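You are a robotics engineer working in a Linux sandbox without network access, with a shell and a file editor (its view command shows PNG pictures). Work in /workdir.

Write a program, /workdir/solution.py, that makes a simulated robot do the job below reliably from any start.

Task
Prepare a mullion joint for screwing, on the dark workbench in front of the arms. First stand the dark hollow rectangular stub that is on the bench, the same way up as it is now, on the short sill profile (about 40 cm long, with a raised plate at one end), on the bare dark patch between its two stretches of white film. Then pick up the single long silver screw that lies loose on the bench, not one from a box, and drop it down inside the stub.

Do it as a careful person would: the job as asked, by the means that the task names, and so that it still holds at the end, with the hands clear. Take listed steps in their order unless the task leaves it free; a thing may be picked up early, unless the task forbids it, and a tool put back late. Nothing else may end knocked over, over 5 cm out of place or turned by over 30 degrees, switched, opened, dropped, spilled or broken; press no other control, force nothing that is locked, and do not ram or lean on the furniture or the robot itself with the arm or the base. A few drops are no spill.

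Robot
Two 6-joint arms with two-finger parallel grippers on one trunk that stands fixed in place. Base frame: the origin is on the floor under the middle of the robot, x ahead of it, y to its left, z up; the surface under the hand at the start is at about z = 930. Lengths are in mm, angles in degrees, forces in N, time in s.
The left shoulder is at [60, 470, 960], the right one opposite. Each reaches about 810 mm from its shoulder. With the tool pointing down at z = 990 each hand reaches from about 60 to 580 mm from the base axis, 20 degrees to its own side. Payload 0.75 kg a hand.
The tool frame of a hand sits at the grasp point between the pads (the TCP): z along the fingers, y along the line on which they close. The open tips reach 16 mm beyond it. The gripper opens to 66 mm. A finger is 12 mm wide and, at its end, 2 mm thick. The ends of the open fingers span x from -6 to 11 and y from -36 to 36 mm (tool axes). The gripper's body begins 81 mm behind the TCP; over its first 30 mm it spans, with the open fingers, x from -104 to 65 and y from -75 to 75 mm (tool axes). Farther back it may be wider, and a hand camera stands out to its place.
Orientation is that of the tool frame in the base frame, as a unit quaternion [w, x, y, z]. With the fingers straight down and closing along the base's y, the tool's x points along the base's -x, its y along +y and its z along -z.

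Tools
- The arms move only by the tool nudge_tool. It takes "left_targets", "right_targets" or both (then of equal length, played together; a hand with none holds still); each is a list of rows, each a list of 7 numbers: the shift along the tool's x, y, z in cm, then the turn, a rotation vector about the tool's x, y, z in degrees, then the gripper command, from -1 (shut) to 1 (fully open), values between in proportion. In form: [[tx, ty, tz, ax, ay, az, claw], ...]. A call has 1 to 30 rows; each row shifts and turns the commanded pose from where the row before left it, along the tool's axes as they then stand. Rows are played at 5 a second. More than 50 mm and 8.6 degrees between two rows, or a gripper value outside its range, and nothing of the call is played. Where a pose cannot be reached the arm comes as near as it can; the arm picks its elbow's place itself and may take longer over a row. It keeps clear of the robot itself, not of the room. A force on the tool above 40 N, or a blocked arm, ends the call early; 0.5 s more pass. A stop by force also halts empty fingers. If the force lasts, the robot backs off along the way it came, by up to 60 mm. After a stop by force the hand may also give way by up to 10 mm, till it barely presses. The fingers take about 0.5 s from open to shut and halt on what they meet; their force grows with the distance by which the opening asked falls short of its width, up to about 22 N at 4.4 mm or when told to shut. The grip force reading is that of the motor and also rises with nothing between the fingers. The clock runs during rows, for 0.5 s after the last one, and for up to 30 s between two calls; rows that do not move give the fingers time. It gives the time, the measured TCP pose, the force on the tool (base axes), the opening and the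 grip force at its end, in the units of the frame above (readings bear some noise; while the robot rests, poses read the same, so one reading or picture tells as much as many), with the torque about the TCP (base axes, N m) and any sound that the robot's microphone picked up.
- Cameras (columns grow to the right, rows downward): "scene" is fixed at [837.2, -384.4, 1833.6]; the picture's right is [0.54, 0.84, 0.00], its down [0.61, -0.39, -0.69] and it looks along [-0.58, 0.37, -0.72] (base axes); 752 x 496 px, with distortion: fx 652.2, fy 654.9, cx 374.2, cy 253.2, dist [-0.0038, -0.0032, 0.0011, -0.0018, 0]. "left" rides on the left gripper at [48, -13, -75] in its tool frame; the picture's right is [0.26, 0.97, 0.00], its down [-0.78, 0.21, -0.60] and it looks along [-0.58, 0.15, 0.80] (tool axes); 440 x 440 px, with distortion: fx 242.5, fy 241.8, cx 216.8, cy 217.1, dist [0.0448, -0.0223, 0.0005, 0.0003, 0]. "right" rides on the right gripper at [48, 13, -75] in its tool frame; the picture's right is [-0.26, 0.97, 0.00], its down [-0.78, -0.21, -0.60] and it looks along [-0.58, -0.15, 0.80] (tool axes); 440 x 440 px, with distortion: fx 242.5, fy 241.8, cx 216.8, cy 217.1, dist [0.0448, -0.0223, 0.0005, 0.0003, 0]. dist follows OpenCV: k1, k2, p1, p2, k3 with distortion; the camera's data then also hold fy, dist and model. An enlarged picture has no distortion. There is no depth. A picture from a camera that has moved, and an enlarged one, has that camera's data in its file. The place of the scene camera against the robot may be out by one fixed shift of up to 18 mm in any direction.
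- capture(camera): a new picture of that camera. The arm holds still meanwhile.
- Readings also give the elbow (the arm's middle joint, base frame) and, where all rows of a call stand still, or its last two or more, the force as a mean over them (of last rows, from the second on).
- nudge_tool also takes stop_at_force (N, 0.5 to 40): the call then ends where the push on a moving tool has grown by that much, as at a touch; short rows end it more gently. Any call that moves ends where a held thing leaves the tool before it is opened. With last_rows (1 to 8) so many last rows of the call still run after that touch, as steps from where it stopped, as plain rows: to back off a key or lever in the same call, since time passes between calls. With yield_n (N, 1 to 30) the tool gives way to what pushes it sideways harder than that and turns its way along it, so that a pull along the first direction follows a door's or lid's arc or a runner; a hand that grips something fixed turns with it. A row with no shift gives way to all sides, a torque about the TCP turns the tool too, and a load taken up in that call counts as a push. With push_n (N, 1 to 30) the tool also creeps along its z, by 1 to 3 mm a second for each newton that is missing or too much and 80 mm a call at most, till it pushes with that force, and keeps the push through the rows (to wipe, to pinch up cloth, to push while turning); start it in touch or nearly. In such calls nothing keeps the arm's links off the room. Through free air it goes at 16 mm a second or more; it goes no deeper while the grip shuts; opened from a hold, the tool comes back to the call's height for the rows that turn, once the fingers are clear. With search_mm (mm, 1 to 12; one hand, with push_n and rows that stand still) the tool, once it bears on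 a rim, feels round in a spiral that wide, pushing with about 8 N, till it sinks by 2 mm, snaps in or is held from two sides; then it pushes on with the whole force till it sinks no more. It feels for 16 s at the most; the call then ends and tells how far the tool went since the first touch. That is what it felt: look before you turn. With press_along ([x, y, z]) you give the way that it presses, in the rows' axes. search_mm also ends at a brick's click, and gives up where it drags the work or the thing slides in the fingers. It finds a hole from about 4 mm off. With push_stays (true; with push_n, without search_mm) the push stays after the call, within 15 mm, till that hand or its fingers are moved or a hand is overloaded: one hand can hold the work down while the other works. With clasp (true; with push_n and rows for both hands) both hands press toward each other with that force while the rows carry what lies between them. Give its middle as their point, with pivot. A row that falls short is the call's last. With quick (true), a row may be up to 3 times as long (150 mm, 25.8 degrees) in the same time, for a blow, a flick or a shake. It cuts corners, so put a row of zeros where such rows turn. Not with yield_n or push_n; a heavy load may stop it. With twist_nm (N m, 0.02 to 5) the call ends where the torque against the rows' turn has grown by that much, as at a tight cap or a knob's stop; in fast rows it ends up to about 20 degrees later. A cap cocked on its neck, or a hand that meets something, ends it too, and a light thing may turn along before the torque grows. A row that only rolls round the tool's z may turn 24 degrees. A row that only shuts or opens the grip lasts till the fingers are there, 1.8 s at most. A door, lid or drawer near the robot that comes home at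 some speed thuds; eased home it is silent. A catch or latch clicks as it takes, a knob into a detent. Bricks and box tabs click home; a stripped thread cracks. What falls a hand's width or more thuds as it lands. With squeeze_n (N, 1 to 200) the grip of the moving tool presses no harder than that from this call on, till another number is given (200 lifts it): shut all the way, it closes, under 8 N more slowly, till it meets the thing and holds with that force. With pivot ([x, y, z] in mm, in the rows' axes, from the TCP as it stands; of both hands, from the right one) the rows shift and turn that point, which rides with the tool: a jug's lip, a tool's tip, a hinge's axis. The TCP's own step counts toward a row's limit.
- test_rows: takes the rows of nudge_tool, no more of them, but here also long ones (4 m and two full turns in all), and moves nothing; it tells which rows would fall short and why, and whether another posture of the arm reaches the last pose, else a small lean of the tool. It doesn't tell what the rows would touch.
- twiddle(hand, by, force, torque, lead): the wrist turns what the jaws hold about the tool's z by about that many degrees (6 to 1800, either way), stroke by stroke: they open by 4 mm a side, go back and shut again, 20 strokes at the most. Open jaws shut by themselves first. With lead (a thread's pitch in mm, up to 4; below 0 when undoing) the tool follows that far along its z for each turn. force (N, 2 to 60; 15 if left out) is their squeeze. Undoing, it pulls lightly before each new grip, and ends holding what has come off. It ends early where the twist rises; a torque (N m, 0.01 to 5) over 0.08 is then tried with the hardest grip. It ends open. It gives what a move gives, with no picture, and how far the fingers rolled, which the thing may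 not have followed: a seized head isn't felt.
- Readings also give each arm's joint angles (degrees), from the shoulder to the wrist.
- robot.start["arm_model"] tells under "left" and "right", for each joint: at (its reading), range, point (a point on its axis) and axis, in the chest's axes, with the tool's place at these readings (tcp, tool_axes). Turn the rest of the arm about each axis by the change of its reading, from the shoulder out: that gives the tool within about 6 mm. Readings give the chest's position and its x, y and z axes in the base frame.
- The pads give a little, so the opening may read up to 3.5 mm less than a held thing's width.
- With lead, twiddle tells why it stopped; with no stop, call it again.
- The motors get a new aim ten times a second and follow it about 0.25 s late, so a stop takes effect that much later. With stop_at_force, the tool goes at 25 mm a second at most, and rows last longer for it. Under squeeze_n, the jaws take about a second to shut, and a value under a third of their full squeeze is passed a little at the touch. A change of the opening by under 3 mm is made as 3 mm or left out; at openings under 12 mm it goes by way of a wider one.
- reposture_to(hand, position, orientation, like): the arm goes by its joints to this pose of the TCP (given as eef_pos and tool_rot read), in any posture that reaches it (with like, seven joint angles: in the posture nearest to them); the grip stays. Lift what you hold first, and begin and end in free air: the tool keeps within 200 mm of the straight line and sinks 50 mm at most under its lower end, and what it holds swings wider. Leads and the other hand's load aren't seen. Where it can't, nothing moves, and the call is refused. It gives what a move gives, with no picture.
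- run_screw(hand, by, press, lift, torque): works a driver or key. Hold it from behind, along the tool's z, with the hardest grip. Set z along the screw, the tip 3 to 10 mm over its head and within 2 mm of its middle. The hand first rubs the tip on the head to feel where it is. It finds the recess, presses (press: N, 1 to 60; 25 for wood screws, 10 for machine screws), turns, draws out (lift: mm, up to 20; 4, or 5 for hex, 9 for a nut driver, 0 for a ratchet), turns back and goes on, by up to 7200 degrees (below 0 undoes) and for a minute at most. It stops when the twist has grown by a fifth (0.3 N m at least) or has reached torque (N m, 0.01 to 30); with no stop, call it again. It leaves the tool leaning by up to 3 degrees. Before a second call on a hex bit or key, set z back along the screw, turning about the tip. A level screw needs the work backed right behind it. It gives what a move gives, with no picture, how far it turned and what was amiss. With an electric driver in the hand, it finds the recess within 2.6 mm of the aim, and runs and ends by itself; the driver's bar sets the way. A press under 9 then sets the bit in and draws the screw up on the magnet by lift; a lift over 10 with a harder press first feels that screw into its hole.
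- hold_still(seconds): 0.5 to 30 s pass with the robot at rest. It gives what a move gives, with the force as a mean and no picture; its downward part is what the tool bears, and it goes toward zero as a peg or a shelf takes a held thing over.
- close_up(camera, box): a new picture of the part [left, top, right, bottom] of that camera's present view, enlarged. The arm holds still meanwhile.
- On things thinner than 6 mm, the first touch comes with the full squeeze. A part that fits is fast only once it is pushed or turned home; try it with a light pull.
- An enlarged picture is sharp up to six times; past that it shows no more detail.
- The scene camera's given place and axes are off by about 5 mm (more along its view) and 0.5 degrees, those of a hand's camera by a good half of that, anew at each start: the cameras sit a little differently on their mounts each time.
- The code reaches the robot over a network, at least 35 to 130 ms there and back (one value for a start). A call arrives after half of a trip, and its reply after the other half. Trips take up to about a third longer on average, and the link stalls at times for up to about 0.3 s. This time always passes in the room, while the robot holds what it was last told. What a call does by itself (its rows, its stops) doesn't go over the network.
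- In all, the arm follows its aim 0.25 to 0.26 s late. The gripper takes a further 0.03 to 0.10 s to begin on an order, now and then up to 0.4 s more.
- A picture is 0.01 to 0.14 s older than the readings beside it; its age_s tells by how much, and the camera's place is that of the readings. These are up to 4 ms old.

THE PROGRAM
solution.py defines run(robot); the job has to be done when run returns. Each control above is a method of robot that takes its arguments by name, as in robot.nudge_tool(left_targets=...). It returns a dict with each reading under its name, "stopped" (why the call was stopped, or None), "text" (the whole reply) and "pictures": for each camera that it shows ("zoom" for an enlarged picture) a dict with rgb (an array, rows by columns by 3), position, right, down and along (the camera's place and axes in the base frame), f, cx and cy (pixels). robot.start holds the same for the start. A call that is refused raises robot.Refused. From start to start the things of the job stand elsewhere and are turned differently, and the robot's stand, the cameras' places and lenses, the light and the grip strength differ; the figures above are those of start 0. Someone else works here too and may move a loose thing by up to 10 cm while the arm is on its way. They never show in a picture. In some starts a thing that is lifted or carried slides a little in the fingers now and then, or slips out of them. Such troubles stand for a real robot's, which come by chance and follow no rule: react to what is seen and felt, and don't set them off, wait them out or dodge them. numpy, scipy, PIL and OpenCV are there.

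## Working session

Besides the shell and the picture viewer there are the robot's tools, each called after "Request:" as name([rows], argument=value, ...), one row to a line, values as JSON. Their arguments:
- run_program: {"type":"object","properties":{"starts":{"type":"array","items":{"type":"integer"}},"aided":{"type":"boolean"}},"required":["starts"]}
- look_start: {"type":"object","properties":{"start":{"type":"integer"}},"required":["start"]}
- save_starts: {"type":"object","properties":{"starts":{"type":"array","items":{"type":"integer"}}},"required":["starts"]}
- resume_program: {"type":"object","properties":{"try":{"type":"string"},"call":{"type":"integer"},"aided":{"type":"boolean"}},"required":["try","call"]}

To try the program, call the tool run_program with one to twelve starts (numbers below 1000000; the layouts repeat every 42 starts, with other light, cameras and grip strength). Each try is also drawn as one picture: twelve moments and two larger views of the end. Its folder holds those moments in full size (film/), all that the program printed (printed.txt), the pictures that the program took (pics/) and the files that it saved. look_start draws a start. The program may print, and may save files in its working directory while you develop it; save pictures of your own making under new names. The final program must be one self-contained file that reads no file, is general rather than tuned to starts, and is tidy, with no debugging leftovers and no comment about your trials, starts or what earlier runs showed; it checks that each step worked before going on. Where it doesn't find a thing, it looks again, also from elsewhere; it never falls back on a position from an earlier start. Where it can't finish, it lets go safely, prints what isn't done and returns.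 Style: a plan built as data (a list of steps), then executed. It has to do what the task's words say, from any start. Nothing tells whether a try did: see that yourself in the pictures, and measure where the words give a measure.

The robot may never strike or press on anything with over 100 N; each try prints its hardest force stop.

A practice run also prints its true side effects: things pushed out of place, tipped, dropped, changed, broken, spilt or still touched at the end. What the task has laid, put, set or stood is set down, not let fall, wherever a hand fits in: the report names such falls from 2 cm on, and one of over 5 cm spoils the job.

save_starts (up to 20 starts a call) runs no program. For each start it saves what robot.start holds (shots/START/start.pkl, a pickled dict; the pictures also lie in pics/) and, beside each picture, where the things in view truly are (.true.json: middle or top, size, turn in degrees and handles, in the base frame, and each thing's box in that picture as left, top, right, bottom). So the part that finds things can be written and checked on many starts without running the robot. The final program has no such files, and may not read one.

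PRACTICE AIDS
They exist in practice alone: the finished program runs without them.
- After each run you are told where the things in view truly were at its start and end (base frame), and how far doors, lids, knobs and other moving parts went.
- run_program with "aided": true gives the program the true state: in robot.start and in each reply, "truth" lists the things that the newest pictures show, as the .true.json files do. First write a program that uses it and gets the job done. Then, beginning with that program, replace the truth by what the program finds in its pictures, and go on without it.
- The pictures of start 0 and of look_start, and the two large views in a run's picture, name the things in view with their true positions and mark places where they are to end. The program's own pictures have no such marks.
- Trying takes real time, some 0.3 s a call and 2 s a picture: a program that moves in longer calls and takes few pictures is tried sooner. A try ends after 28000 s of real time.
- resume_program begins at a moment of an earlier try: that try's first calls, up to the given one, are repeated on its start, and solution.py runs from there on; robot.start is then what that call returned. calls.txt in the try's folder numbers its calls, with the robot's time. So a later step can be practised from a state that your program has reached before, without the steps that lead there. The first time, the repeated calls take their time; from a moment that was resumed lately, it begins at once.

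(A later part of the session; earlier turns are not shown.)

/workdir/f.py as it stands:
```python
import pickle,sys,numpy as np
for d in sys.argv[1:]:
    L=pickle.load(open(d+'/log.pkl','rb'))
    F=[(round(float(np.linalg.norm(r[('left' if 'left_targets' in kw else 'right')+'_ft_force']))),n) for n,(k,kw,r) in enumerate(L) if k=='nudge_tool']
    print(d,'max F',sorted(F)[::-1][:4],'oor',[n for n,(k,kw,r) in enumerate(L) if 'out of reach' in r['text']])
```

```bash
cd /workdir; cat src/h_job.py src/z_trace.py; cat mk.sh s.sh ok.py
```

```text
# ---------------------------------------------------------------- the job

# Millimetres to a row of a fifth of a second.
BRISK, CAREFUL, SLOW = 30, 16, 7
ROOM = 18.0
# The readings of the opening that show a thing to be in the fingers.
GRIPS = {"stub": (STUB_WIDTH - 6, STUB_WIDTH + 4), "screw": (0.8, 10.5)}
# The room that a carried thing may take up, in its own frame.
LOADS = {"stub": box_points(np.subtract(STUB_BOX[0], (0, 0, MOST_SLIDE)), STUB_BOX[1], 14),
         "screw": box_points(*SCREW_BOX, 14)}
LOOKOUTS = [(x, y, BENCH) for x in (400, 550) for y in (150, -100, 380, -330)]


class Job:
    def __init__(self, robot):
        self.place = Workplace(robot)
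        self.arms = self.place.arms.values()
        self.first_views = [View(*entry) for entry in robot.start["pictures"].items()]
        self.surveyed, self.screw_searches = set(), 0
        self.carried = None
        self.screw_dropped = False

    # ------------------------------------------------------------ getting about

    def travel(self, arm, goal, within=np.inf):
        """Up, across and down to a pose, as low as leaves room over the sill and the stub."""
        for other in self.arms:
            if other is not arm:
                self.park(other)
        self.go_over(arm, goal, within)

    def go_over(self, arm, goal, within=np.inf):
        start, pace = arm.tool(), CAREFUL if len(arm.load) else BRISK
        for level in max(start[2, 3], goal[2, 3]) + np.arange(0, 150, 8):
            first, second = raised(start, level - start[2, 3]), raised(goal, level - goal[2, 3])
            across = np.array(arm.path(first, second, pace))
            if (self.place.clearance(across, arm.points()).min() > ROOM
                    and arm.linkage.joints(across)[:, 4].min() > 14):
                break
        arm.move([*arm.path(start, first, CAREFUL), *across, *arm.path(across[-1], goal, CAREFUL)], within)

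    def parking_pose(self, arm):
        return pose(arm.linkage.shoulder + (240, 0, 210), DOWN)

    def is_parked(self, arm):
        return length(gap(arm.tool(), self.parking_pose(arm))[:3]) < 70

    def park(self, arm):
        if not self.is_parked(arm):
            self.go_over(arm, self.parking_pose(arm))

    def clear_hands(self):
        for arm in self.arms:
            self.park(arm)

    def hands_are_clear(self):
        return all(map(self.is_parked, self.arms))

    # ------------------------------------------------------------ looking

    def look(self, arm):
        view = self.place.capture(arm.side)
        return view, self.place.study(view)

    def look_at(self, point, arms):
        """The view of a point from the arm that has the best one, or None if none gets there."""
        cost, tool, arm = min(((*viewpoint(arm, point), arm) for arm in arms), key=lambda entry: entry[0])
        if not np.isfinite(cost):
            return None
        self.travel(arm, tool)
        return self.look(arm)[0]

    def survey(self, arm):
        """Lets an arm learn its errors from some views of the stub and the sill."""
        if arm.side not in self.surveyed:
            self.surveyed.add(arm.side)
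            for point in (self.place.where("stub")[:3, 3],
                          *apply(self.place.where("sill"), [(-250, 0, 0), (0, 0, 0)])):
                self.look_at(point, [arm])

    def views_of_bench(self):
        """Views with the areas to search in them, from the cheapest on."""
        yield self.place.capture("scene"), WORK_AREA
        if not self.hands_are_clear():
            self.clear_hands()
            yield self.place.capture("scene"), WORK_AREA
        for point in LOOKOUTS:
            view = self.look_at(point, self.arms)
            if view:
                yield view, area_round(point, 330)

    def find_sill_and_stub(self):
        place = self.place
        for view, area in self.views_of_bench():
            for name, spot in (("stub", place.spot_stub), ("sill", place.spot_sill)):
                if name not in place.known:
                    spot(view, area)
            while self.first_views:
                place.study(self.first_views.pop())
            if self.sill_and_stub_are_found():
                return

    def sill_and_stub_are_found(self):
        return {"sill", "stub"} <= self.place.known

    def spot_screw(self, view, points, radius):
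        found = [entry for point in points for entry in self.place.screws_near(view, point, radius)]
        if found:
            self.place.expect("screw", max(found, key=lambda entry: entry[0])[1])
        return bool(found)

    def find_screw(self):
        """Searches the robot's side of the sill; every other search does without the scene camera."""
        points = apply(self.place.near_side(), [(x, 160, 0) for x in range(-240, 241, 120)])
        self.screw_searches += 1
        if self.screw_searches % 2:
            self.clear_hands()
            if self.spot_screw(self.place.capture("scene"), points[::2], 140):
                return
        for point in points:
            view = self.look_at(point, self.arms)
            if view and self.spot_screw(view, [point], 140):
                return

    def screw_is_found(self):
        return self.screw_dropped or "screw" in self.place.known

    def confirm(self, arm, name):
        """Measures a thing anew from where the hand is."""
        view, seen = self.look(arm)
        point = self.place.where(name)[:3, 3]
        if name == "stub":
            if name in seen or self.place.spot_stub(view, area_round(point, 170)):
                return
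        elif self.spot_screw(view, [point], 45) or self.spot_screw(view, [point], 120):
            return
        self.place.known.discard(name)
        raise Setback(f"the {name} is not to be seen where it was")

    # ------------------------------------------------------------ handling

    def check_grip(self, arm, name):
        low, high = GRIPS[name]
        if not low < arm.opening < high:
            raise Setback(f"the {name} is not in the fingers")

    def approach(self, name):
        """Brings a hand before the thing, sees it there, and returns the carry to make."""
        leg = next_leg(self.place, name)
        for _ in range(4):
            self.survey(leg.arm)
            self.travel(leg.arm, backed_off(self.place.where(name) @ leg.hold))
            self.confirm(leg.arm, name)
            leg = next_leg(self.place, name)
            rest = gap(leg.arm.tool(), backed_off(self.place.where(name) @ leg.hold))
            if length(rest[:3]) < 35 and length(rest[3:]) < 20:
                return leg
        raise Setback(f"the {name} does not stay where it is seen")

    def pick_up(self, name):
        """Takes the thing and lifts it a little; returns the carry with the hold as it came out."""
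        leg = self.approach(name)
        arm, start = leg.arm, self.place.where(name)
        tool = start @ leg.hold
        arm.misses += 1
        arm.set_grip(leg.opening)
        arm.move_to(backed_off(tool, 0.75), CAREFUL, within=1.5)
        self.place.known.discard(name)
        if name == "stub":
            arm.move_to(tool, SLOW, within=2)
        else:
            arm.move_to(arm.above(tool, 14), SLOW, within=1.5)
            if arm.touch_down(tool) > 9:
                raise Setback("the fingers stopped above the bench")
        arm.set_grip(0)
        self.check_grip(arm, name)
        hold = inverse(start) @ arm.tool()
        hold = pose(hold[:3, 3] * (1, 0, 1), facing(180 * round(angles_of(hold)[0] / 180), angles_of(hold)[1]))
        arm.load = apply(inverse(hold), LOADS[name])
        self.carried = name, leg._replace(hold=hold, end=inverse(self.place.where("sill")) @ start)
        arm.move_to(arm.above(arm.tool(), 22), SLOW)
        self.check_grip(arm, name)
        for each in self.arms:
            each.misses = 0
        return leg._replace(hold=hold)

    def let_go(self, arm, opening):
        """Opens the fingers and takes the hand away the way it came in."""
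        arm.set_grip(opening)
        arm.load, self.carried = Arm.NO_LOAD, None
        arm.move_to(backed_off(arm.tool()), SLOW)
        arm.set_grip(WIDE_OPEN)

    def set_down(self, name, leg):
        """Feels the way down from where even a thing that has slid in the fingers hangs free."""
        arm, end = leg.arm, self.place.where("sill") @ leg.end
        self.travel(arm, arm.above(end @ leg.hold, MOST_SLIDE + 12), within=2.5)
        self.check_grip(arm, name)
        arm.touch_down(end @ leg.hold)
        self.let_go(arm, leg.opening)
        self.place.expect(name, end)
        self.confirm(arm, name)

    def move_stub(self):
        if not self.screw_is_found():
            self.find_screw()
        self.screw_dropped = False
        self.set_down("stub", self.pick_up("stub"))

    def stub_is_seated(self):
        """Whether the stub was last seen amid the sill with all its corners over the bare patch."""
        if not self.sill_and_stub_are_found():
            return False
        stub = inverse(self.place.where("sill")) @ self.place.where("stub")
        corners = apply(stub, box_points(*STUB_BOX))
        return np.abs(corners[:, 0]).max() < PATCH[0] and abs(stub[1, 3]) < SEAT_TOLERANCE

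    def drop_pose(self, arm):
        costs = effort(self.place, arm, self.place.where("stub"), DROPS, arm.load)
        if not np.isfinite(costs.min()):
            raise Setback("the hand cannot bring the screw into the stub")
        return self.place.where("stub") @ DROPS.poses[costs.argmin()]

    def drop_screw(self, arm):
        self.travel(arm, backed_off(self.drop_pose(arm)))
        self.confirm(arm, "stub")
        if not self.stub_is_seated():
            raise Setback("the stub is no longer on the patch")
        tool = self.drop_pose(arm)
        self.travel(arm, backed_off(tool, 0.7), within=2)
        arm.move_to(tool, SLOW, within=2.5)
        self.check_grip(arm, "screw")
        self.let_go(arm, DROPS.openings[0])
        self.screw_dropped = True
        self.confirm(arm, "stub")

    def move_screw(self):
        leg = self.pick_up("screw")
        if leg.end is None:
            self.drop_screw(leg.arm)
        else:
            self.set_down("screw", leg)

    def screw_is_dropped(self):
        return self.screw_dropped

    def recover(self):
        """Puts back what a hand still holds, and opens and lifts the hands."""
        if self.carried:
            name, leg = self.carried
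            with suppress(Setback):
                self.check_grip(leg.arm, name)
                self.set_down(name, leg)
        for arm in self.arms:
            if arm.tool()[2, 3] < SILL_TOP + 100 or arm.grip < WIDE_OPEN:
                with suppress(Setback):
                    self.let_go(arm, min(max(arm.opening + 12, arm.grip), WIDE_OPEN))


Step = namedtuple("Step", "goal act is_done tries")

PLAN = [
    Step("find the sill and the stub", Job.find_sill_and_stub, Job.sill_and_stub_are_found, 6),
    Step("stand the stub on the bare patch", Job.move_stub, Job.stub_is_seated, 8),
    Step("find the screw", Job.find_screw, Job.screw_is_found, 6),
    Step("drop the screw into the stub", Job.move_screw, Job.screw_is_dropped, 10),
    Step("take the hands clear", Job.clear_hands, Job.hands_are_clear, 3),
]


def run(robot):
    """Works at the first step that is not done, till all are or one has used up its tries."""
    job, tries = Job(robot), Counter()
    while True:
        left = [step for step in PLAN if not step.is_done(job)]
        if not left or tries[left[0].goal] == left[0].tries:
            break
        step = left[0]
        tries[step.goal] += 1
        try:
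            step.act(job)
        except (Setback, robot.Refused) as trouble:
            print(f"Trying to {step.goal}: {trouble}")
            job.recover()
    if left:
        with suppress(Setback, robot.Refused):
            job.clear_hands()
    for step in PLAN:
        print("Done:" if step.is_done(job) else "NOT DONE:", step.goal)


# ======== development tracing
import pickle, time, traceback
np.set_printoptions(suppress=True,precision=1,linewidth=200)
LOG=[]; IMS=[]; TR=open('trace.txt','w'); STATE={'t':0,'truth':None,'n':0}
def tr(*a): print('%3d %5.1f'%(STATE['n'],STATE['t']),*a,file=TR,flush=True)
class Rec:
    def __init__(s,r): s._r=r; s.start=r.start; s.Refused=r.Refused; LOG.append(('start',{},r.start))
    def __getattr__(s,k):
        f=getattr(s._r,k)
        def g(**kw):
            r=f(**kw); LOG.append((k,kw,r)); STATE['t']=r.get('time_s',STATE['t']); STATE['n']+=1
            if r.get('truth') and k in('capture',): 
                for x in r['truth']:
                    if x['name']=='long screw': STATE['truth']=x
                    if x['name'] in('grey mullion stub','long screw'): tr('      truth',x['name'][-5:],x['centre'],x['yaw'],'tilt',x['tilt'])
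            if r.get('stopped'): tr('STOPPED',r['stopped'])
            return r
        return g
def P(T): return '[%.1f %.1f %.1f | %.1f %.1f %.1f]'%(*T[:3,3],*angles_of(T))
def F(T): return '[%.1f %.1f %.1f y%.1f]'%(*T[:3,3],yaw_of(T))
def draw(view,outline=None,s=None,extra=None,text=''):
    im=np.repeat(np.clip(255*(np.maximum(view.gray,0)/255)**0.7,0,255)[...,None],3,2).astype(np.uint8); im[view.clear<0.5]=im[view.clear<0.5]*np.array([1,.6,.6])
    im=np.ascontiguousarray(im)
    if extra is not None:
        for p in view.project(extra): cv2.circle(im,(int(np.clip(p[0],-999,2999)),int(np.clip(p[1],-999,2999))),1,(0,120,255),-1)
    if s is not None:
        for p,a,b in zip(outline.pixels(view,view.pose@s.relative),s.seen,s.agrees):
            if a: cv2.circle(im,(int(round(p[0])),int(round(p[1]))),1,(0,255,0) if b else (255,0,0),-1)
        text+=' seen %.2f agr %.2f n %d'%(s.seen.mean(),agreement(s),s.agrees.sum())
    cv2.putText(im,'%d %s'%(STATE['n'],text),(5,430),0,.6,(255,255,0),2)
    return im
def hook(cls,name,after=None,before=None):
    f=getattr(cls,name) if cls else globals()[name]
    def g(*a,**k):
        if before: before(*a,**k)
        r=f(*a,**k)
        if after: after(r,*a,**k)
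        return r
    if cls: setattr(cls,name,g)
    else: globals()[name]=g
def _bs(r,self,view,outline,guesses,c,*a):
    if r is None and any(view.sees(apply(g,outline.points)).mean()>0.3 for g in guesses): IMS.append(draw(view,extra=apply(guesses[0],outline.points),text="NONE")); tr("    nosight",view.camera,"rim" if outline is RIM else "film")
    if r is not None:
        IMS.append(draw(view,outline,r)); tr('    sight',view.camera,'rim' if outline is RIM else 'film','seen %.2f agr %.2f n %d'%(r.seen.mean(),agreement(r),r.agrees.sum()))
hook(Workplace,'best_sighting',_bs)
def _rb(self,view,name,s,m): STATE['pre']=gap(s.relative,inverse(self.camera(view))@self.where(name)) if name in self.known else None
def _rec(r,self,view,name,s,m): tr('    record',name,r,'pre',STATE['pre'],'post',gap(s.relative,inverse(self.camera(view))@self.where(name)),F(self.where(name)),self.belief.parts()[view.camera])
hook(Workplace,'record',_rec,_rb)
def _scr(r,view,area,z):
    tr('    screws',view.camera,[('%.2f'%a,F(w)) for a,w in r]); IMS.append(draw(view,extra=np.vstack([np.zeros((0,3))]+[apply(w,[(x,0,0) for x in range(-27,28,9)]) for a,w in r]),text=' '.join('%.2f'%a for a,w in r)))
hook(None,'screws_in',_scr)
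hook(Workplace,'screws_near',lambda r,*a: tr('    near',[('%.2f'%a,F(w)) for a,w in r]))
CROPS=[]
def _crop(r,view,area,z):
    for a,w in r:
        if a>0.25:
            x,y=np.meshgrid(np.arange(-45,45,.25),np.arange(-20,20,.25)); px=view.project(apply(w,np.stack([x,y,0*x],-1)))
            CROPS.append((STATE['n'],view.camera,a,w,view.scale(w[:3,3]),STATE['truth'],lookup(view.gray,px),lookup(view.clear,px)>.99,view.pose))
hook(None,'screws_in',_crop)
hook(None,'next_leg',lambda r,p,n: tr('  leg',n,r.arm.side,'cost %.1f'%r.cost,P(r.hold),r.opening,None if r.end is None else F(r.end)))
def _fo(r,self,poses,turn_back=True):
    T=self.tool(); tr('    moved',self.side[0],len(poses),P(T),'err',T[:3,3]-poses[-1][:3,3],'op',self.opening,'F',np.round(LOG[-1][2][self.side+'_ft_force']))
hook(Arm,'follow',_fo)
hook(Arm,'set_grip',lambda r,self,o: tr('    grip',o,'->',self.opening,P(self.tool())))
hook(Arm,'touch_down',lambda r,self,g: tr('  touched at %.1f'%r))
for _n in('survey','find_sill_and_stub','find_screw','pick_up','set_down','drop_screw','recover','let_go','confirm'):
    hook(Job,_n,before=lambda *a,_n=_n,**k: tr(_n.upper(),*[x for x in a if isinstance(x,str)]))
hook(Job,'stub_is_seated',lambda r,self: self.sill_and_stub_are_found() and self.place.where('stub')[2,3]>1000 and tr('  seated',r,F(inverse(self.place.where('sill'))@self.place.where('stub'))))
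_run=run
def run(robot):
    t0=time.process_time()
    try: _run(Rec(robot))
    except Exception: tr(traceback.format_exc()); raise
    finally:
        tr('cpu',time.process_time()-t0); pickle.dump(LOG,open('log.pkl','wb')); pickle.dump(CROPS,open('crops.pkl','wb'))
        ims=[cv2.resize(i,(330,330),interpolation=cv2.INTER_AREA) for i in IMS]
        for k in range(0,len(ims),24):
            part=ims[k:k+24]; part+=[0*ims[0]]*(-len(part)%6)
            cv2.imwrite('sights%d.png'%(k//24),np.vstack([np.hstack(part[i:i+6]) for i in range(0,len(part),6)])[...,::-1])
#!/bin/bash
cd /workdir
cat src/[a-h]_*.py > solution.py
[ "$1" != final ] && cat src/z_trace.py >> solution.py
python -c "import ast;ast.parse(open('solution.py').read())"; python -m pyflakes solution.py 2>/dev/null | head
wc -l solution.py
#!/bin/bash
# short summary of a run's trace
for d in "$@"; do echo "== $d $(python f.py $d | cut -d' ' -f2-) touch: $(grep -o 'touched at .*' $d/trace.txt | cut -d' ' -f3 | tr '\n' ' ') nosight $(grep -c nosight $d/trace.txt)";  grep -E 'STOPPED|RECOVER|Trace|Error' $d/trace.txt | cut -c1-110; done
import sys,pickle,glob,re
import numpy as np
# verdict from the truth in an aided log
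for d in sys.argv[1:]:
    L=pickle.load(open(d+'/log.pkl','rb')); T={}
    for k,kw,r in L:
        for t in r.get('truth') or []: T[t['name']]=t
    st,sc,z=T['grey mullion stub'],T['long screw'],T['sill profile top']['top']
    tr=open(d+'/trace.txt').read()
    print(d[5:],'stub',np.subtract(st['centre'],z).tolist(),'yaw',st['yaw'],'tilt',st['tilt'],'screw',np.subtract(sc['centre'],st['centre']).tolist(),'touch',' '.join(re.findall(r'touched at (\S+)',tr)),'rec',tr.count('RECOVER'),'t',L[-1][2]['time_s'])
```

```bash
cd /workdir; cat runs/018_start87/printed.txt; grep -vE 'sight|record' runs/018_start87/trace.txt | cut -c1-150 | awk 'NR>8' | head -120
```

```text
Trying to stand the stub on the bare patch: stopped in row 6 (left hand): the held thing left the tool; the commanded pose is now the measured one
Trying to drop the screw into the stub: the screw is not in the fingers
Done: find the sill and the stub
Done: stand the stub on the bare patch
Done: find the screw
Done: drop the screw into the stub
Done: take the hands clear
  5   6.5     screws scene [('0.28', '[47.4 173.2 3.5 y64.5]'), ('-0.04', '[49.4 69.3 3.5 y-179.7]')]
  5   6.5     near []
  6   6.5     screws scene [('0.23', '[270.8 92.8 3.5 y13.7]'), ('0.17', '[227.9 92.3 3.5 y162.4]'), ('0.13', '[280.3 114.4 3.5 y126.1]')]
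  6   6.5     near []
  6   6.5 PICK_UP stub
  6   6.5   leg stub left cost 8.5 [0.0 0.0 -22.0 | 180.0 35.0 0.0] 66.0 [-5.0 0.0 50.0 y90.0]
  6   6.5 SURVEY
  8  16.9     moved l 43 [389.9 105.7 1086.6 | -47.8 14.9 0.2] err [-2.  -1.9  0.4] op 66.0 F [ 16. -17.   9.]
  9  16.9       truth  stub [406.0, 83.0, 955.0] 70.0 tilt 0
  9  16.9       truth screw [490.0, 0.0, 934.0] 25.0 tilt 0
 10  19.5     moved l 8 [513.6 42.1 1094.4 | -42.6 44.9 -0.5] err [-3.5 -4.7 -0.8] op 66.0 F [-15.  14.  -6.]
 11  19.5       truth  stub [406.0, 83.0, 955.0] 70.0 tilt 0
 11  19.5       truth screw [490.0, 0.0, 934.0] 25.0 tilt 0
 12  22.1     moved l 9 [541.0 244.4 1095.6 | -24.9 30.1 -0.3] err [-0.7 -0.3 -0.6] op 66.0 F [18. -9.  5.]
 13  22.1       truth  stub [406.0, 83.0, 955.0] 70.0 tilt 0
 13  22.1       truth screw [490.0, 0.0, 934.0] 25.0 tilt 0
 14  27.8     moved l 24 [423.5 105.5 1032.6 | -110.4 34.5 0.3] err [3.5 2.2 1. ] op 66.0 F [ 19. -12.   4.]
 14  27.8 CONFIRM stub
 15  27.8       truth  stub [406.0, 83.0, 955.0] 70.0 tilt 0
 15  27.8       truth screw [490.0, 0.0, 934.0] 25.0 tilt 0
 15  27.8   leg stub left cost 7.1 [0.0 0.0 -22.0 | 180.0 35.0 0.0] 66.0 [-5.0 0.0 50.0 y90.0]
 15  27.8     grip 66.0 -> 66.0 [423.4 106.2 1032.8 | -110.3 34.5 0.2]
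 16  29.1     moved l 2 [419.2 101.2 1011.1 | -110.3 35.0 -0.3] err [ 1.   1.3 -2.2] op 66.0 F [ 2. -0.  7.]
 17  30.0     moved l 1 [419.4 99.2 1013.6 | -110.5 35.2 0.1] err [ 1.2 -0.8  0.4] op 66.0 F [ 2. -0. -7.]
 18  32.4     moved l 9 [412.4 85.3 958.3 | -110.7 35.0 0.2] err [-0.5 -0.5  0.3] op 66.0 F [1. 0. 5.]
 19  33.9     grip 0 -> 53.2 [412.2 85.1 957.6 | -110.6 35.0 0.1]
 20  35.2     moved l 4 [411.4 85.7 976.7 | -110.8 34.7 -0.3] err [-0.8  0.6 -2.8] op 53.2 F [ 2. -0. -9.]
 20  35.2 SET_DOWN stub
 21  37.4 STOPPED stopped in row 6 (left hand): the held thing left the tool; the commanded pose is now the measured one
 21  37.4 RECOVER
 21  37.4 LET_GO
 22  38.8     grip 12.0 -> 12.0 [412.6 84.8 1057.4 | -110.0 35.0 -0.1]
 23  42.4     moved l 15 [416.3 102.4 1132.1 | -110.4 35.0 0.3] err [-3.2 -1.3  1.1] op 12.0 F [-2.  2.  3.]
 24  44.0     grip 66.0 -> 66.0 [416.5 102.4 1130.5 | -110.3 35.1 0.2]
 25  44.0       truth  stub [396.0, 48.0, 955.0] 71.0 tilt 0
 25  44.0       truth screw [490.0, 0.0, 934.0] 25.0 tilt 0
 25  44.0 PICK_UP stub
 25  44.0   leg stub left cost 7.5 [0.0 0.0 -22.0 | 180.0 35.0 0.0] 66.0 [-5.0 0.0 50.0 y90.0]
 25  44.0 SURVEY
 26  50.1     moved l 21 [409.1 69.3 1037.8 | -109.5 34.7 0.6] err [-0.6  0.1  6.1] op 66.0 F [ 19. -14.   3.]
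 26  50.1 CONFIRM stub
 27  50.1       truth  stub [396.0, 48.0, 955.0] 71.0 tilt 0
 27  50.1       truth screw [490.0, 0.0, 934.0] 25.0 tilt 0
 27  50.1   leg stub left cost 7.1 [0.0 0.0 -22.0 | 180.0 35.0 0.0] 66.0 [-5.0 0.0 50.0 y90.0]
 27  50.1     grip 66.0 -> 66.0 [409.3 69.4 1037.8 | -109.5 34.7 0.6]
 28  51.5     moved l 2 [408.6 65.6 1012.7 | -109.2 35.1 0.0] err [ 0.1  0.3 -0.6] op 66.0 F [ 2. -1.  6.]
 29  54.0     moved l 9 [403.9 51.4 957.0 | -109.5 35.1 0.2] err [ 0.4  0.2 -1. ] op 66.0 F [ 2. -1.  6.]
 30  55.5     grip 0 -> 53.2 [403.5 51.0 956.4 | -109.1 35.1 -0.1]
 31  56.8     moved l 4 [402.0 51.0 976.7 | -108.8 35.2 -0.6] err [-1.6  0.1 -1.7] op 53.2 F [ 1. -1. -9.]
 31  56.8 SET_DOWN stub
 33  66.9     moved l 44 [606.2 207.3 1043.7 | -0.0 34.6 -0.1] err [-1.1 -1.4 -2.7] op 53.2 F [ 2. -2.  5.]
 34  67.9     moved l 1 [606.4 207.6 1038.1 | 0.4 35.1 -0.5] err [-0.9 -1.1 -1.7] op 53.2 F [ 24. -17.   5.]
 35  68.6     moved l 1 [606.8 207.3 1037.0 | 0.3 35.3 -0.5] err [-0.5 -1.4  1.3] op 53.2 F [ 24. -14.   5.]
 36  69.4     moved l 1 [607.0 207.4 1033.8 | 0.3 35.3 -0.6] err [-0.3 -1.3  2. ] op 53.2 F [ 23. -14.   6.]
 37  70.2     moved l 1 [606.3 207.8 1027.4 | 0.4 35.1 -0.5] err [-1.  -1.  -0.3] op 53.2 F [ 23. -14.   4.]
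 38  70.9     moved l 1 [606.3 207.5 1024.3 | 0.2 35.2 -0.6] err [-1.  -1.2  0.6] op 53.2 F [ 23. -15.   4.]
 39  71.7     moved l 1 [606.3 207.7 1020.9 | 0.4 35.2 -0.6] err [-1.  -1.1  1.2] op 53.2 F [ 22. -14.   3.]
 40  72.5     moved l 1 [606.6 207.4 1018.7 | 0.4 35.3 -0.7] err [-0.7 -1.3  3. ] op 53.2 F [ 22. -12.   2.]
 41  73.2     moved l 1 [606.7 207.3 1015.7 | 0.4 35.5 -0.8] err [-0.6 -1.5  3.9] op 53.2 F [ 20. -12.   3.]
 42  74.0     moved l 1 [606.5 207.2 1012.3 | 0.4 35.5 -0.8] err [-0.8 -1.5  4.6] op 53.2 F [ 20. -12.   4.]
 43  74.8     moved l 1 [606.5 207.6 1008.9 | 0.3 35.5 -0.8] err [-0.8 -1.2  5.2] op 53.2 F [ 16. -11.   3.]
 44  75.6     moved l 1 [607.0 207.3 1008.5 | 0.6 35.9 -1.1] err [-0.3 -1.4  8.7] op 53.2 F [15. -9.  3.]
 45  76.4     moved l 1 [606.0 209.5 1009.7 | 0.8 35.5 -0.5] err [-1.3  0.7  3.3] op 53.2 F [ -5.   3. -10.]
 45  76.4   touched at 7.0
 45  76.4 LET_GO
 46  77.4     grip 66.0 -> 66.0 [606.3 209.4 1011.2 | 0.9 35.5 -0.6]
 47  80.1     moved l 11 [586.2 209.7 1086.2 | 1.8 35.4 -1.4] err [0.2 0.2 1.4] op 66.0 F [ 2. -0. -9.]
 47  80.1     grip 66.0 -> 66.0 [586.2 209.7 1086.2 | 1.8 35.4 -1.4]
 47  80.1 CONFIRM stub
 48  80.1       truth  stub [601.0, 206.0, 1000.0] -179.0 tilt 0
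 48  80.1       truth screw [490.0, 0.0, 934.0] 25.0 tilt 0
 48  80.1 PICK_UP screw
 48  80.1   leg screw left cost 22.6 [11.1 -4.9 12.5 | 156.0 50.0 0.0] 28 None
 48  80.1 SURVEY
 50  90.6     moved l 42 [455.0 -3.7 1010.8 | 3.3 50.4 0.4] err [-2.7 -4.  -2.7] op 66.0 F [ 1. -4.  6.]
 50  90.6 CONFIRM screw
 51  90.6       truth  stub [601.0, 206.0, 1000.0] -179.0 tilt 0
 51  90.6       truth screw [490.0, 0.0, 934.0] 25.0 tilt 0
 52  90.6     screws left []
 52  90.6     near []
 53  90.6     screws left [('0.80', '[-209.6 108.3 3.5 y114.2]'), ('0.61', '[-207.7 103.1 3.5 y113.5]')]
 53  90.6     near [('0.80', '[497.0 2.6 933.5 y-155.8]'), ('0.61', '[502.2 4.6 933.5 y-156.4]')]
 53  90.6   leg screw left cost 19.7 [8.4 -3.8 13.6 | 156.0 40.0 0.0] 28 None
 54  92.5     grip 28 -> 28.1 [454.7 -3.6 1009.9 | 3.1 50.3 0.4]
 55  94.7     moved l 8 [470.1 1.9 998.3 | -0.1 40.2 0.2] err [-0.8 -0.7 -2.7] op 28.1 F [-14.  23.  -6.]
 56  96.0     moved l 4 [470.7 2.1 1000.1 | -0.0 40.1 0.3] err [-0.2 -0.4 -0.9] op 28.1 F [-14.  22.  -6.]
 57  98.6     moved l 10 [485.7 4.6 964.5 | 0.1 40.0 -0.0] err [-0.6 -0.4  3.4] op 28.1 F [ 2. -4.  6.]
 58 100.0     moved l 4 [487.0 5.2 961.1 | 0.5 39.9 -0.2] err [ 0.7  0.2 -0.1] op 28.1 F [-2.  2.  4.]
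 59 100.8     moved l 1 [487.9 4.2 958.4 | 0.6 40.3 -0.5] err [ 1.2 -0.1  1.3] op 28.1 F [ 2. -4.  6.]
 60 101.5     moved l 1 [487.9 3.9 954.1 | 0.5 40.3 -0.3] err [0.8 0.3 1. ] op 28.1 F [ 2. -2.  7.]
 61 102.3     moved l 1 [488.5 3.5 950.0 | 0.6 40.1 -0.1] err [0.9 0.6 1. ] op 28.1 F [-5.  6.  5.]
 62 103.1     moved l 1 [489.3 2.4 950.2 | 0.7 40.4 -0.5] err [1.3 0.2 5.1] op 28.2 F [-2.  1.  8.]
 63 103.8     moved l 1 [489.5 2.0 950.0 | 0.6 40.7 -0.5] err [1.1 0.4 8.9] op 28.3 F [-7.  9.  9.]
 64 104.6     moved l 1 [489.5 2.1 950.0 | 0.4 40.6 -0.3] err [ 1.8 -0.6  2. ] op 28.3 F [-5.  7.  4.]
 64 104.6   touched at 2.8
 65 105.7     grip 0 -> 0.0 [490.0 2.1 954.8 | 0.5 40.9 -0.4]
 65 105.7 RECOVER
 65 105.7 LET_GO
 66 106.6     grip 12.0 -> 11.8 [489.7 2.6 950.0 | 0.3 40.8 0.0]
 67 110.0     moved l 14 [467.6 3.9 1022.6 | 0.9 41.2 -0.4] err [0.7 1.4 1.2] op 12.0 F [ 3. -2. -7.]
 68 111.2     grip 66.0 -> 66.0 [467.2 3.2 1027.2 | 0.9 41.5 -0.8]
 71 126.8     moved l 69 [298.0 472.2 1170.6 | -0.4 0.3 -1.2] err [-2.2  2.1  0.6] op 66.0 F [12. -1.  8.]
 72 131.4     moved r 20 [397.9 -80.0 1082.1 | 49.4 24.5 -0.4] err [-0.2  2.  -2. ] op 66.0 F [16. 19.  9.]
 73 131.4       truth  stub [601.0, 206.0, 1000.0] -179.0 tilt 0
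 73 131.4       truth screw [490.0, 0.0, 934.0] 24.0 tilt 0
 74 131.4     screws right [('0.87', '[-210.8 107.8 3.5 y113.7]'), ('0.81', '[-209.8 105.2 3.5 y112.6]')]
 74 131.4     near [('0.87', '[498.1 2.0 933.5 y-156.2]'), ('0.81', '[500.7 3.0 933.5 y-157.3]')]
 74 131.4 PICK_UP screw
 74 131.4   leg screw right cost 26.2 [9.2 -0.0 13.6 | 180.0 40.0 0.0] 28 [-150.0 205.0 -41.5 y180.0]
 74 131.4 SURVEY
 75 137.8     moved r 24 [450.2 13.5 1166.3 | 51.1 59.5 -0.1] err [ 0.4  0.3 -3.7] op 66.0 F [10. 14.  4.]
 76 137.8       truth  stub [601.0, 206.0, 1000.0] -179.0 tilt 0
 76 137.8       truth screw [490.0, 0.0, 934.0] 24.0 tilt 0
 78 147.2     moved r 38 [536.3 -93.2 1083.0 | 38.3 40.0 0.0] err [ 0.9 -0.2  0.7] op 66.0 F [22. 17.  8.]
 79 147.2       truth  stub [601.0, 206.0, 1000.0] -179.0 tilt 0
 79 147.2       truth screw [490.0, 0.0, 934.0] 24.0 tilt 0
 80 149.5     moved r 8 [466.2 38.0 1099.8 | 51.1 59.2 0.1] err [ 1.3  1.  -5.2] op 66.0 F [3. 3. 8.]
 81 149.5       truth  stub [601.0, 206.0, 1000.0] -179.0 tilt 0
 81 149.5       truth screw [490.0, 0.0, 934.0] 24.0 tilt 0
 82 155.7     moved r 26 [469.5 -10.2 1014.3 | 23.8 39.8 -0.0] err [ 0.4  0.7 -4.7] op 66.0 F [5. 6. 7.]
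```

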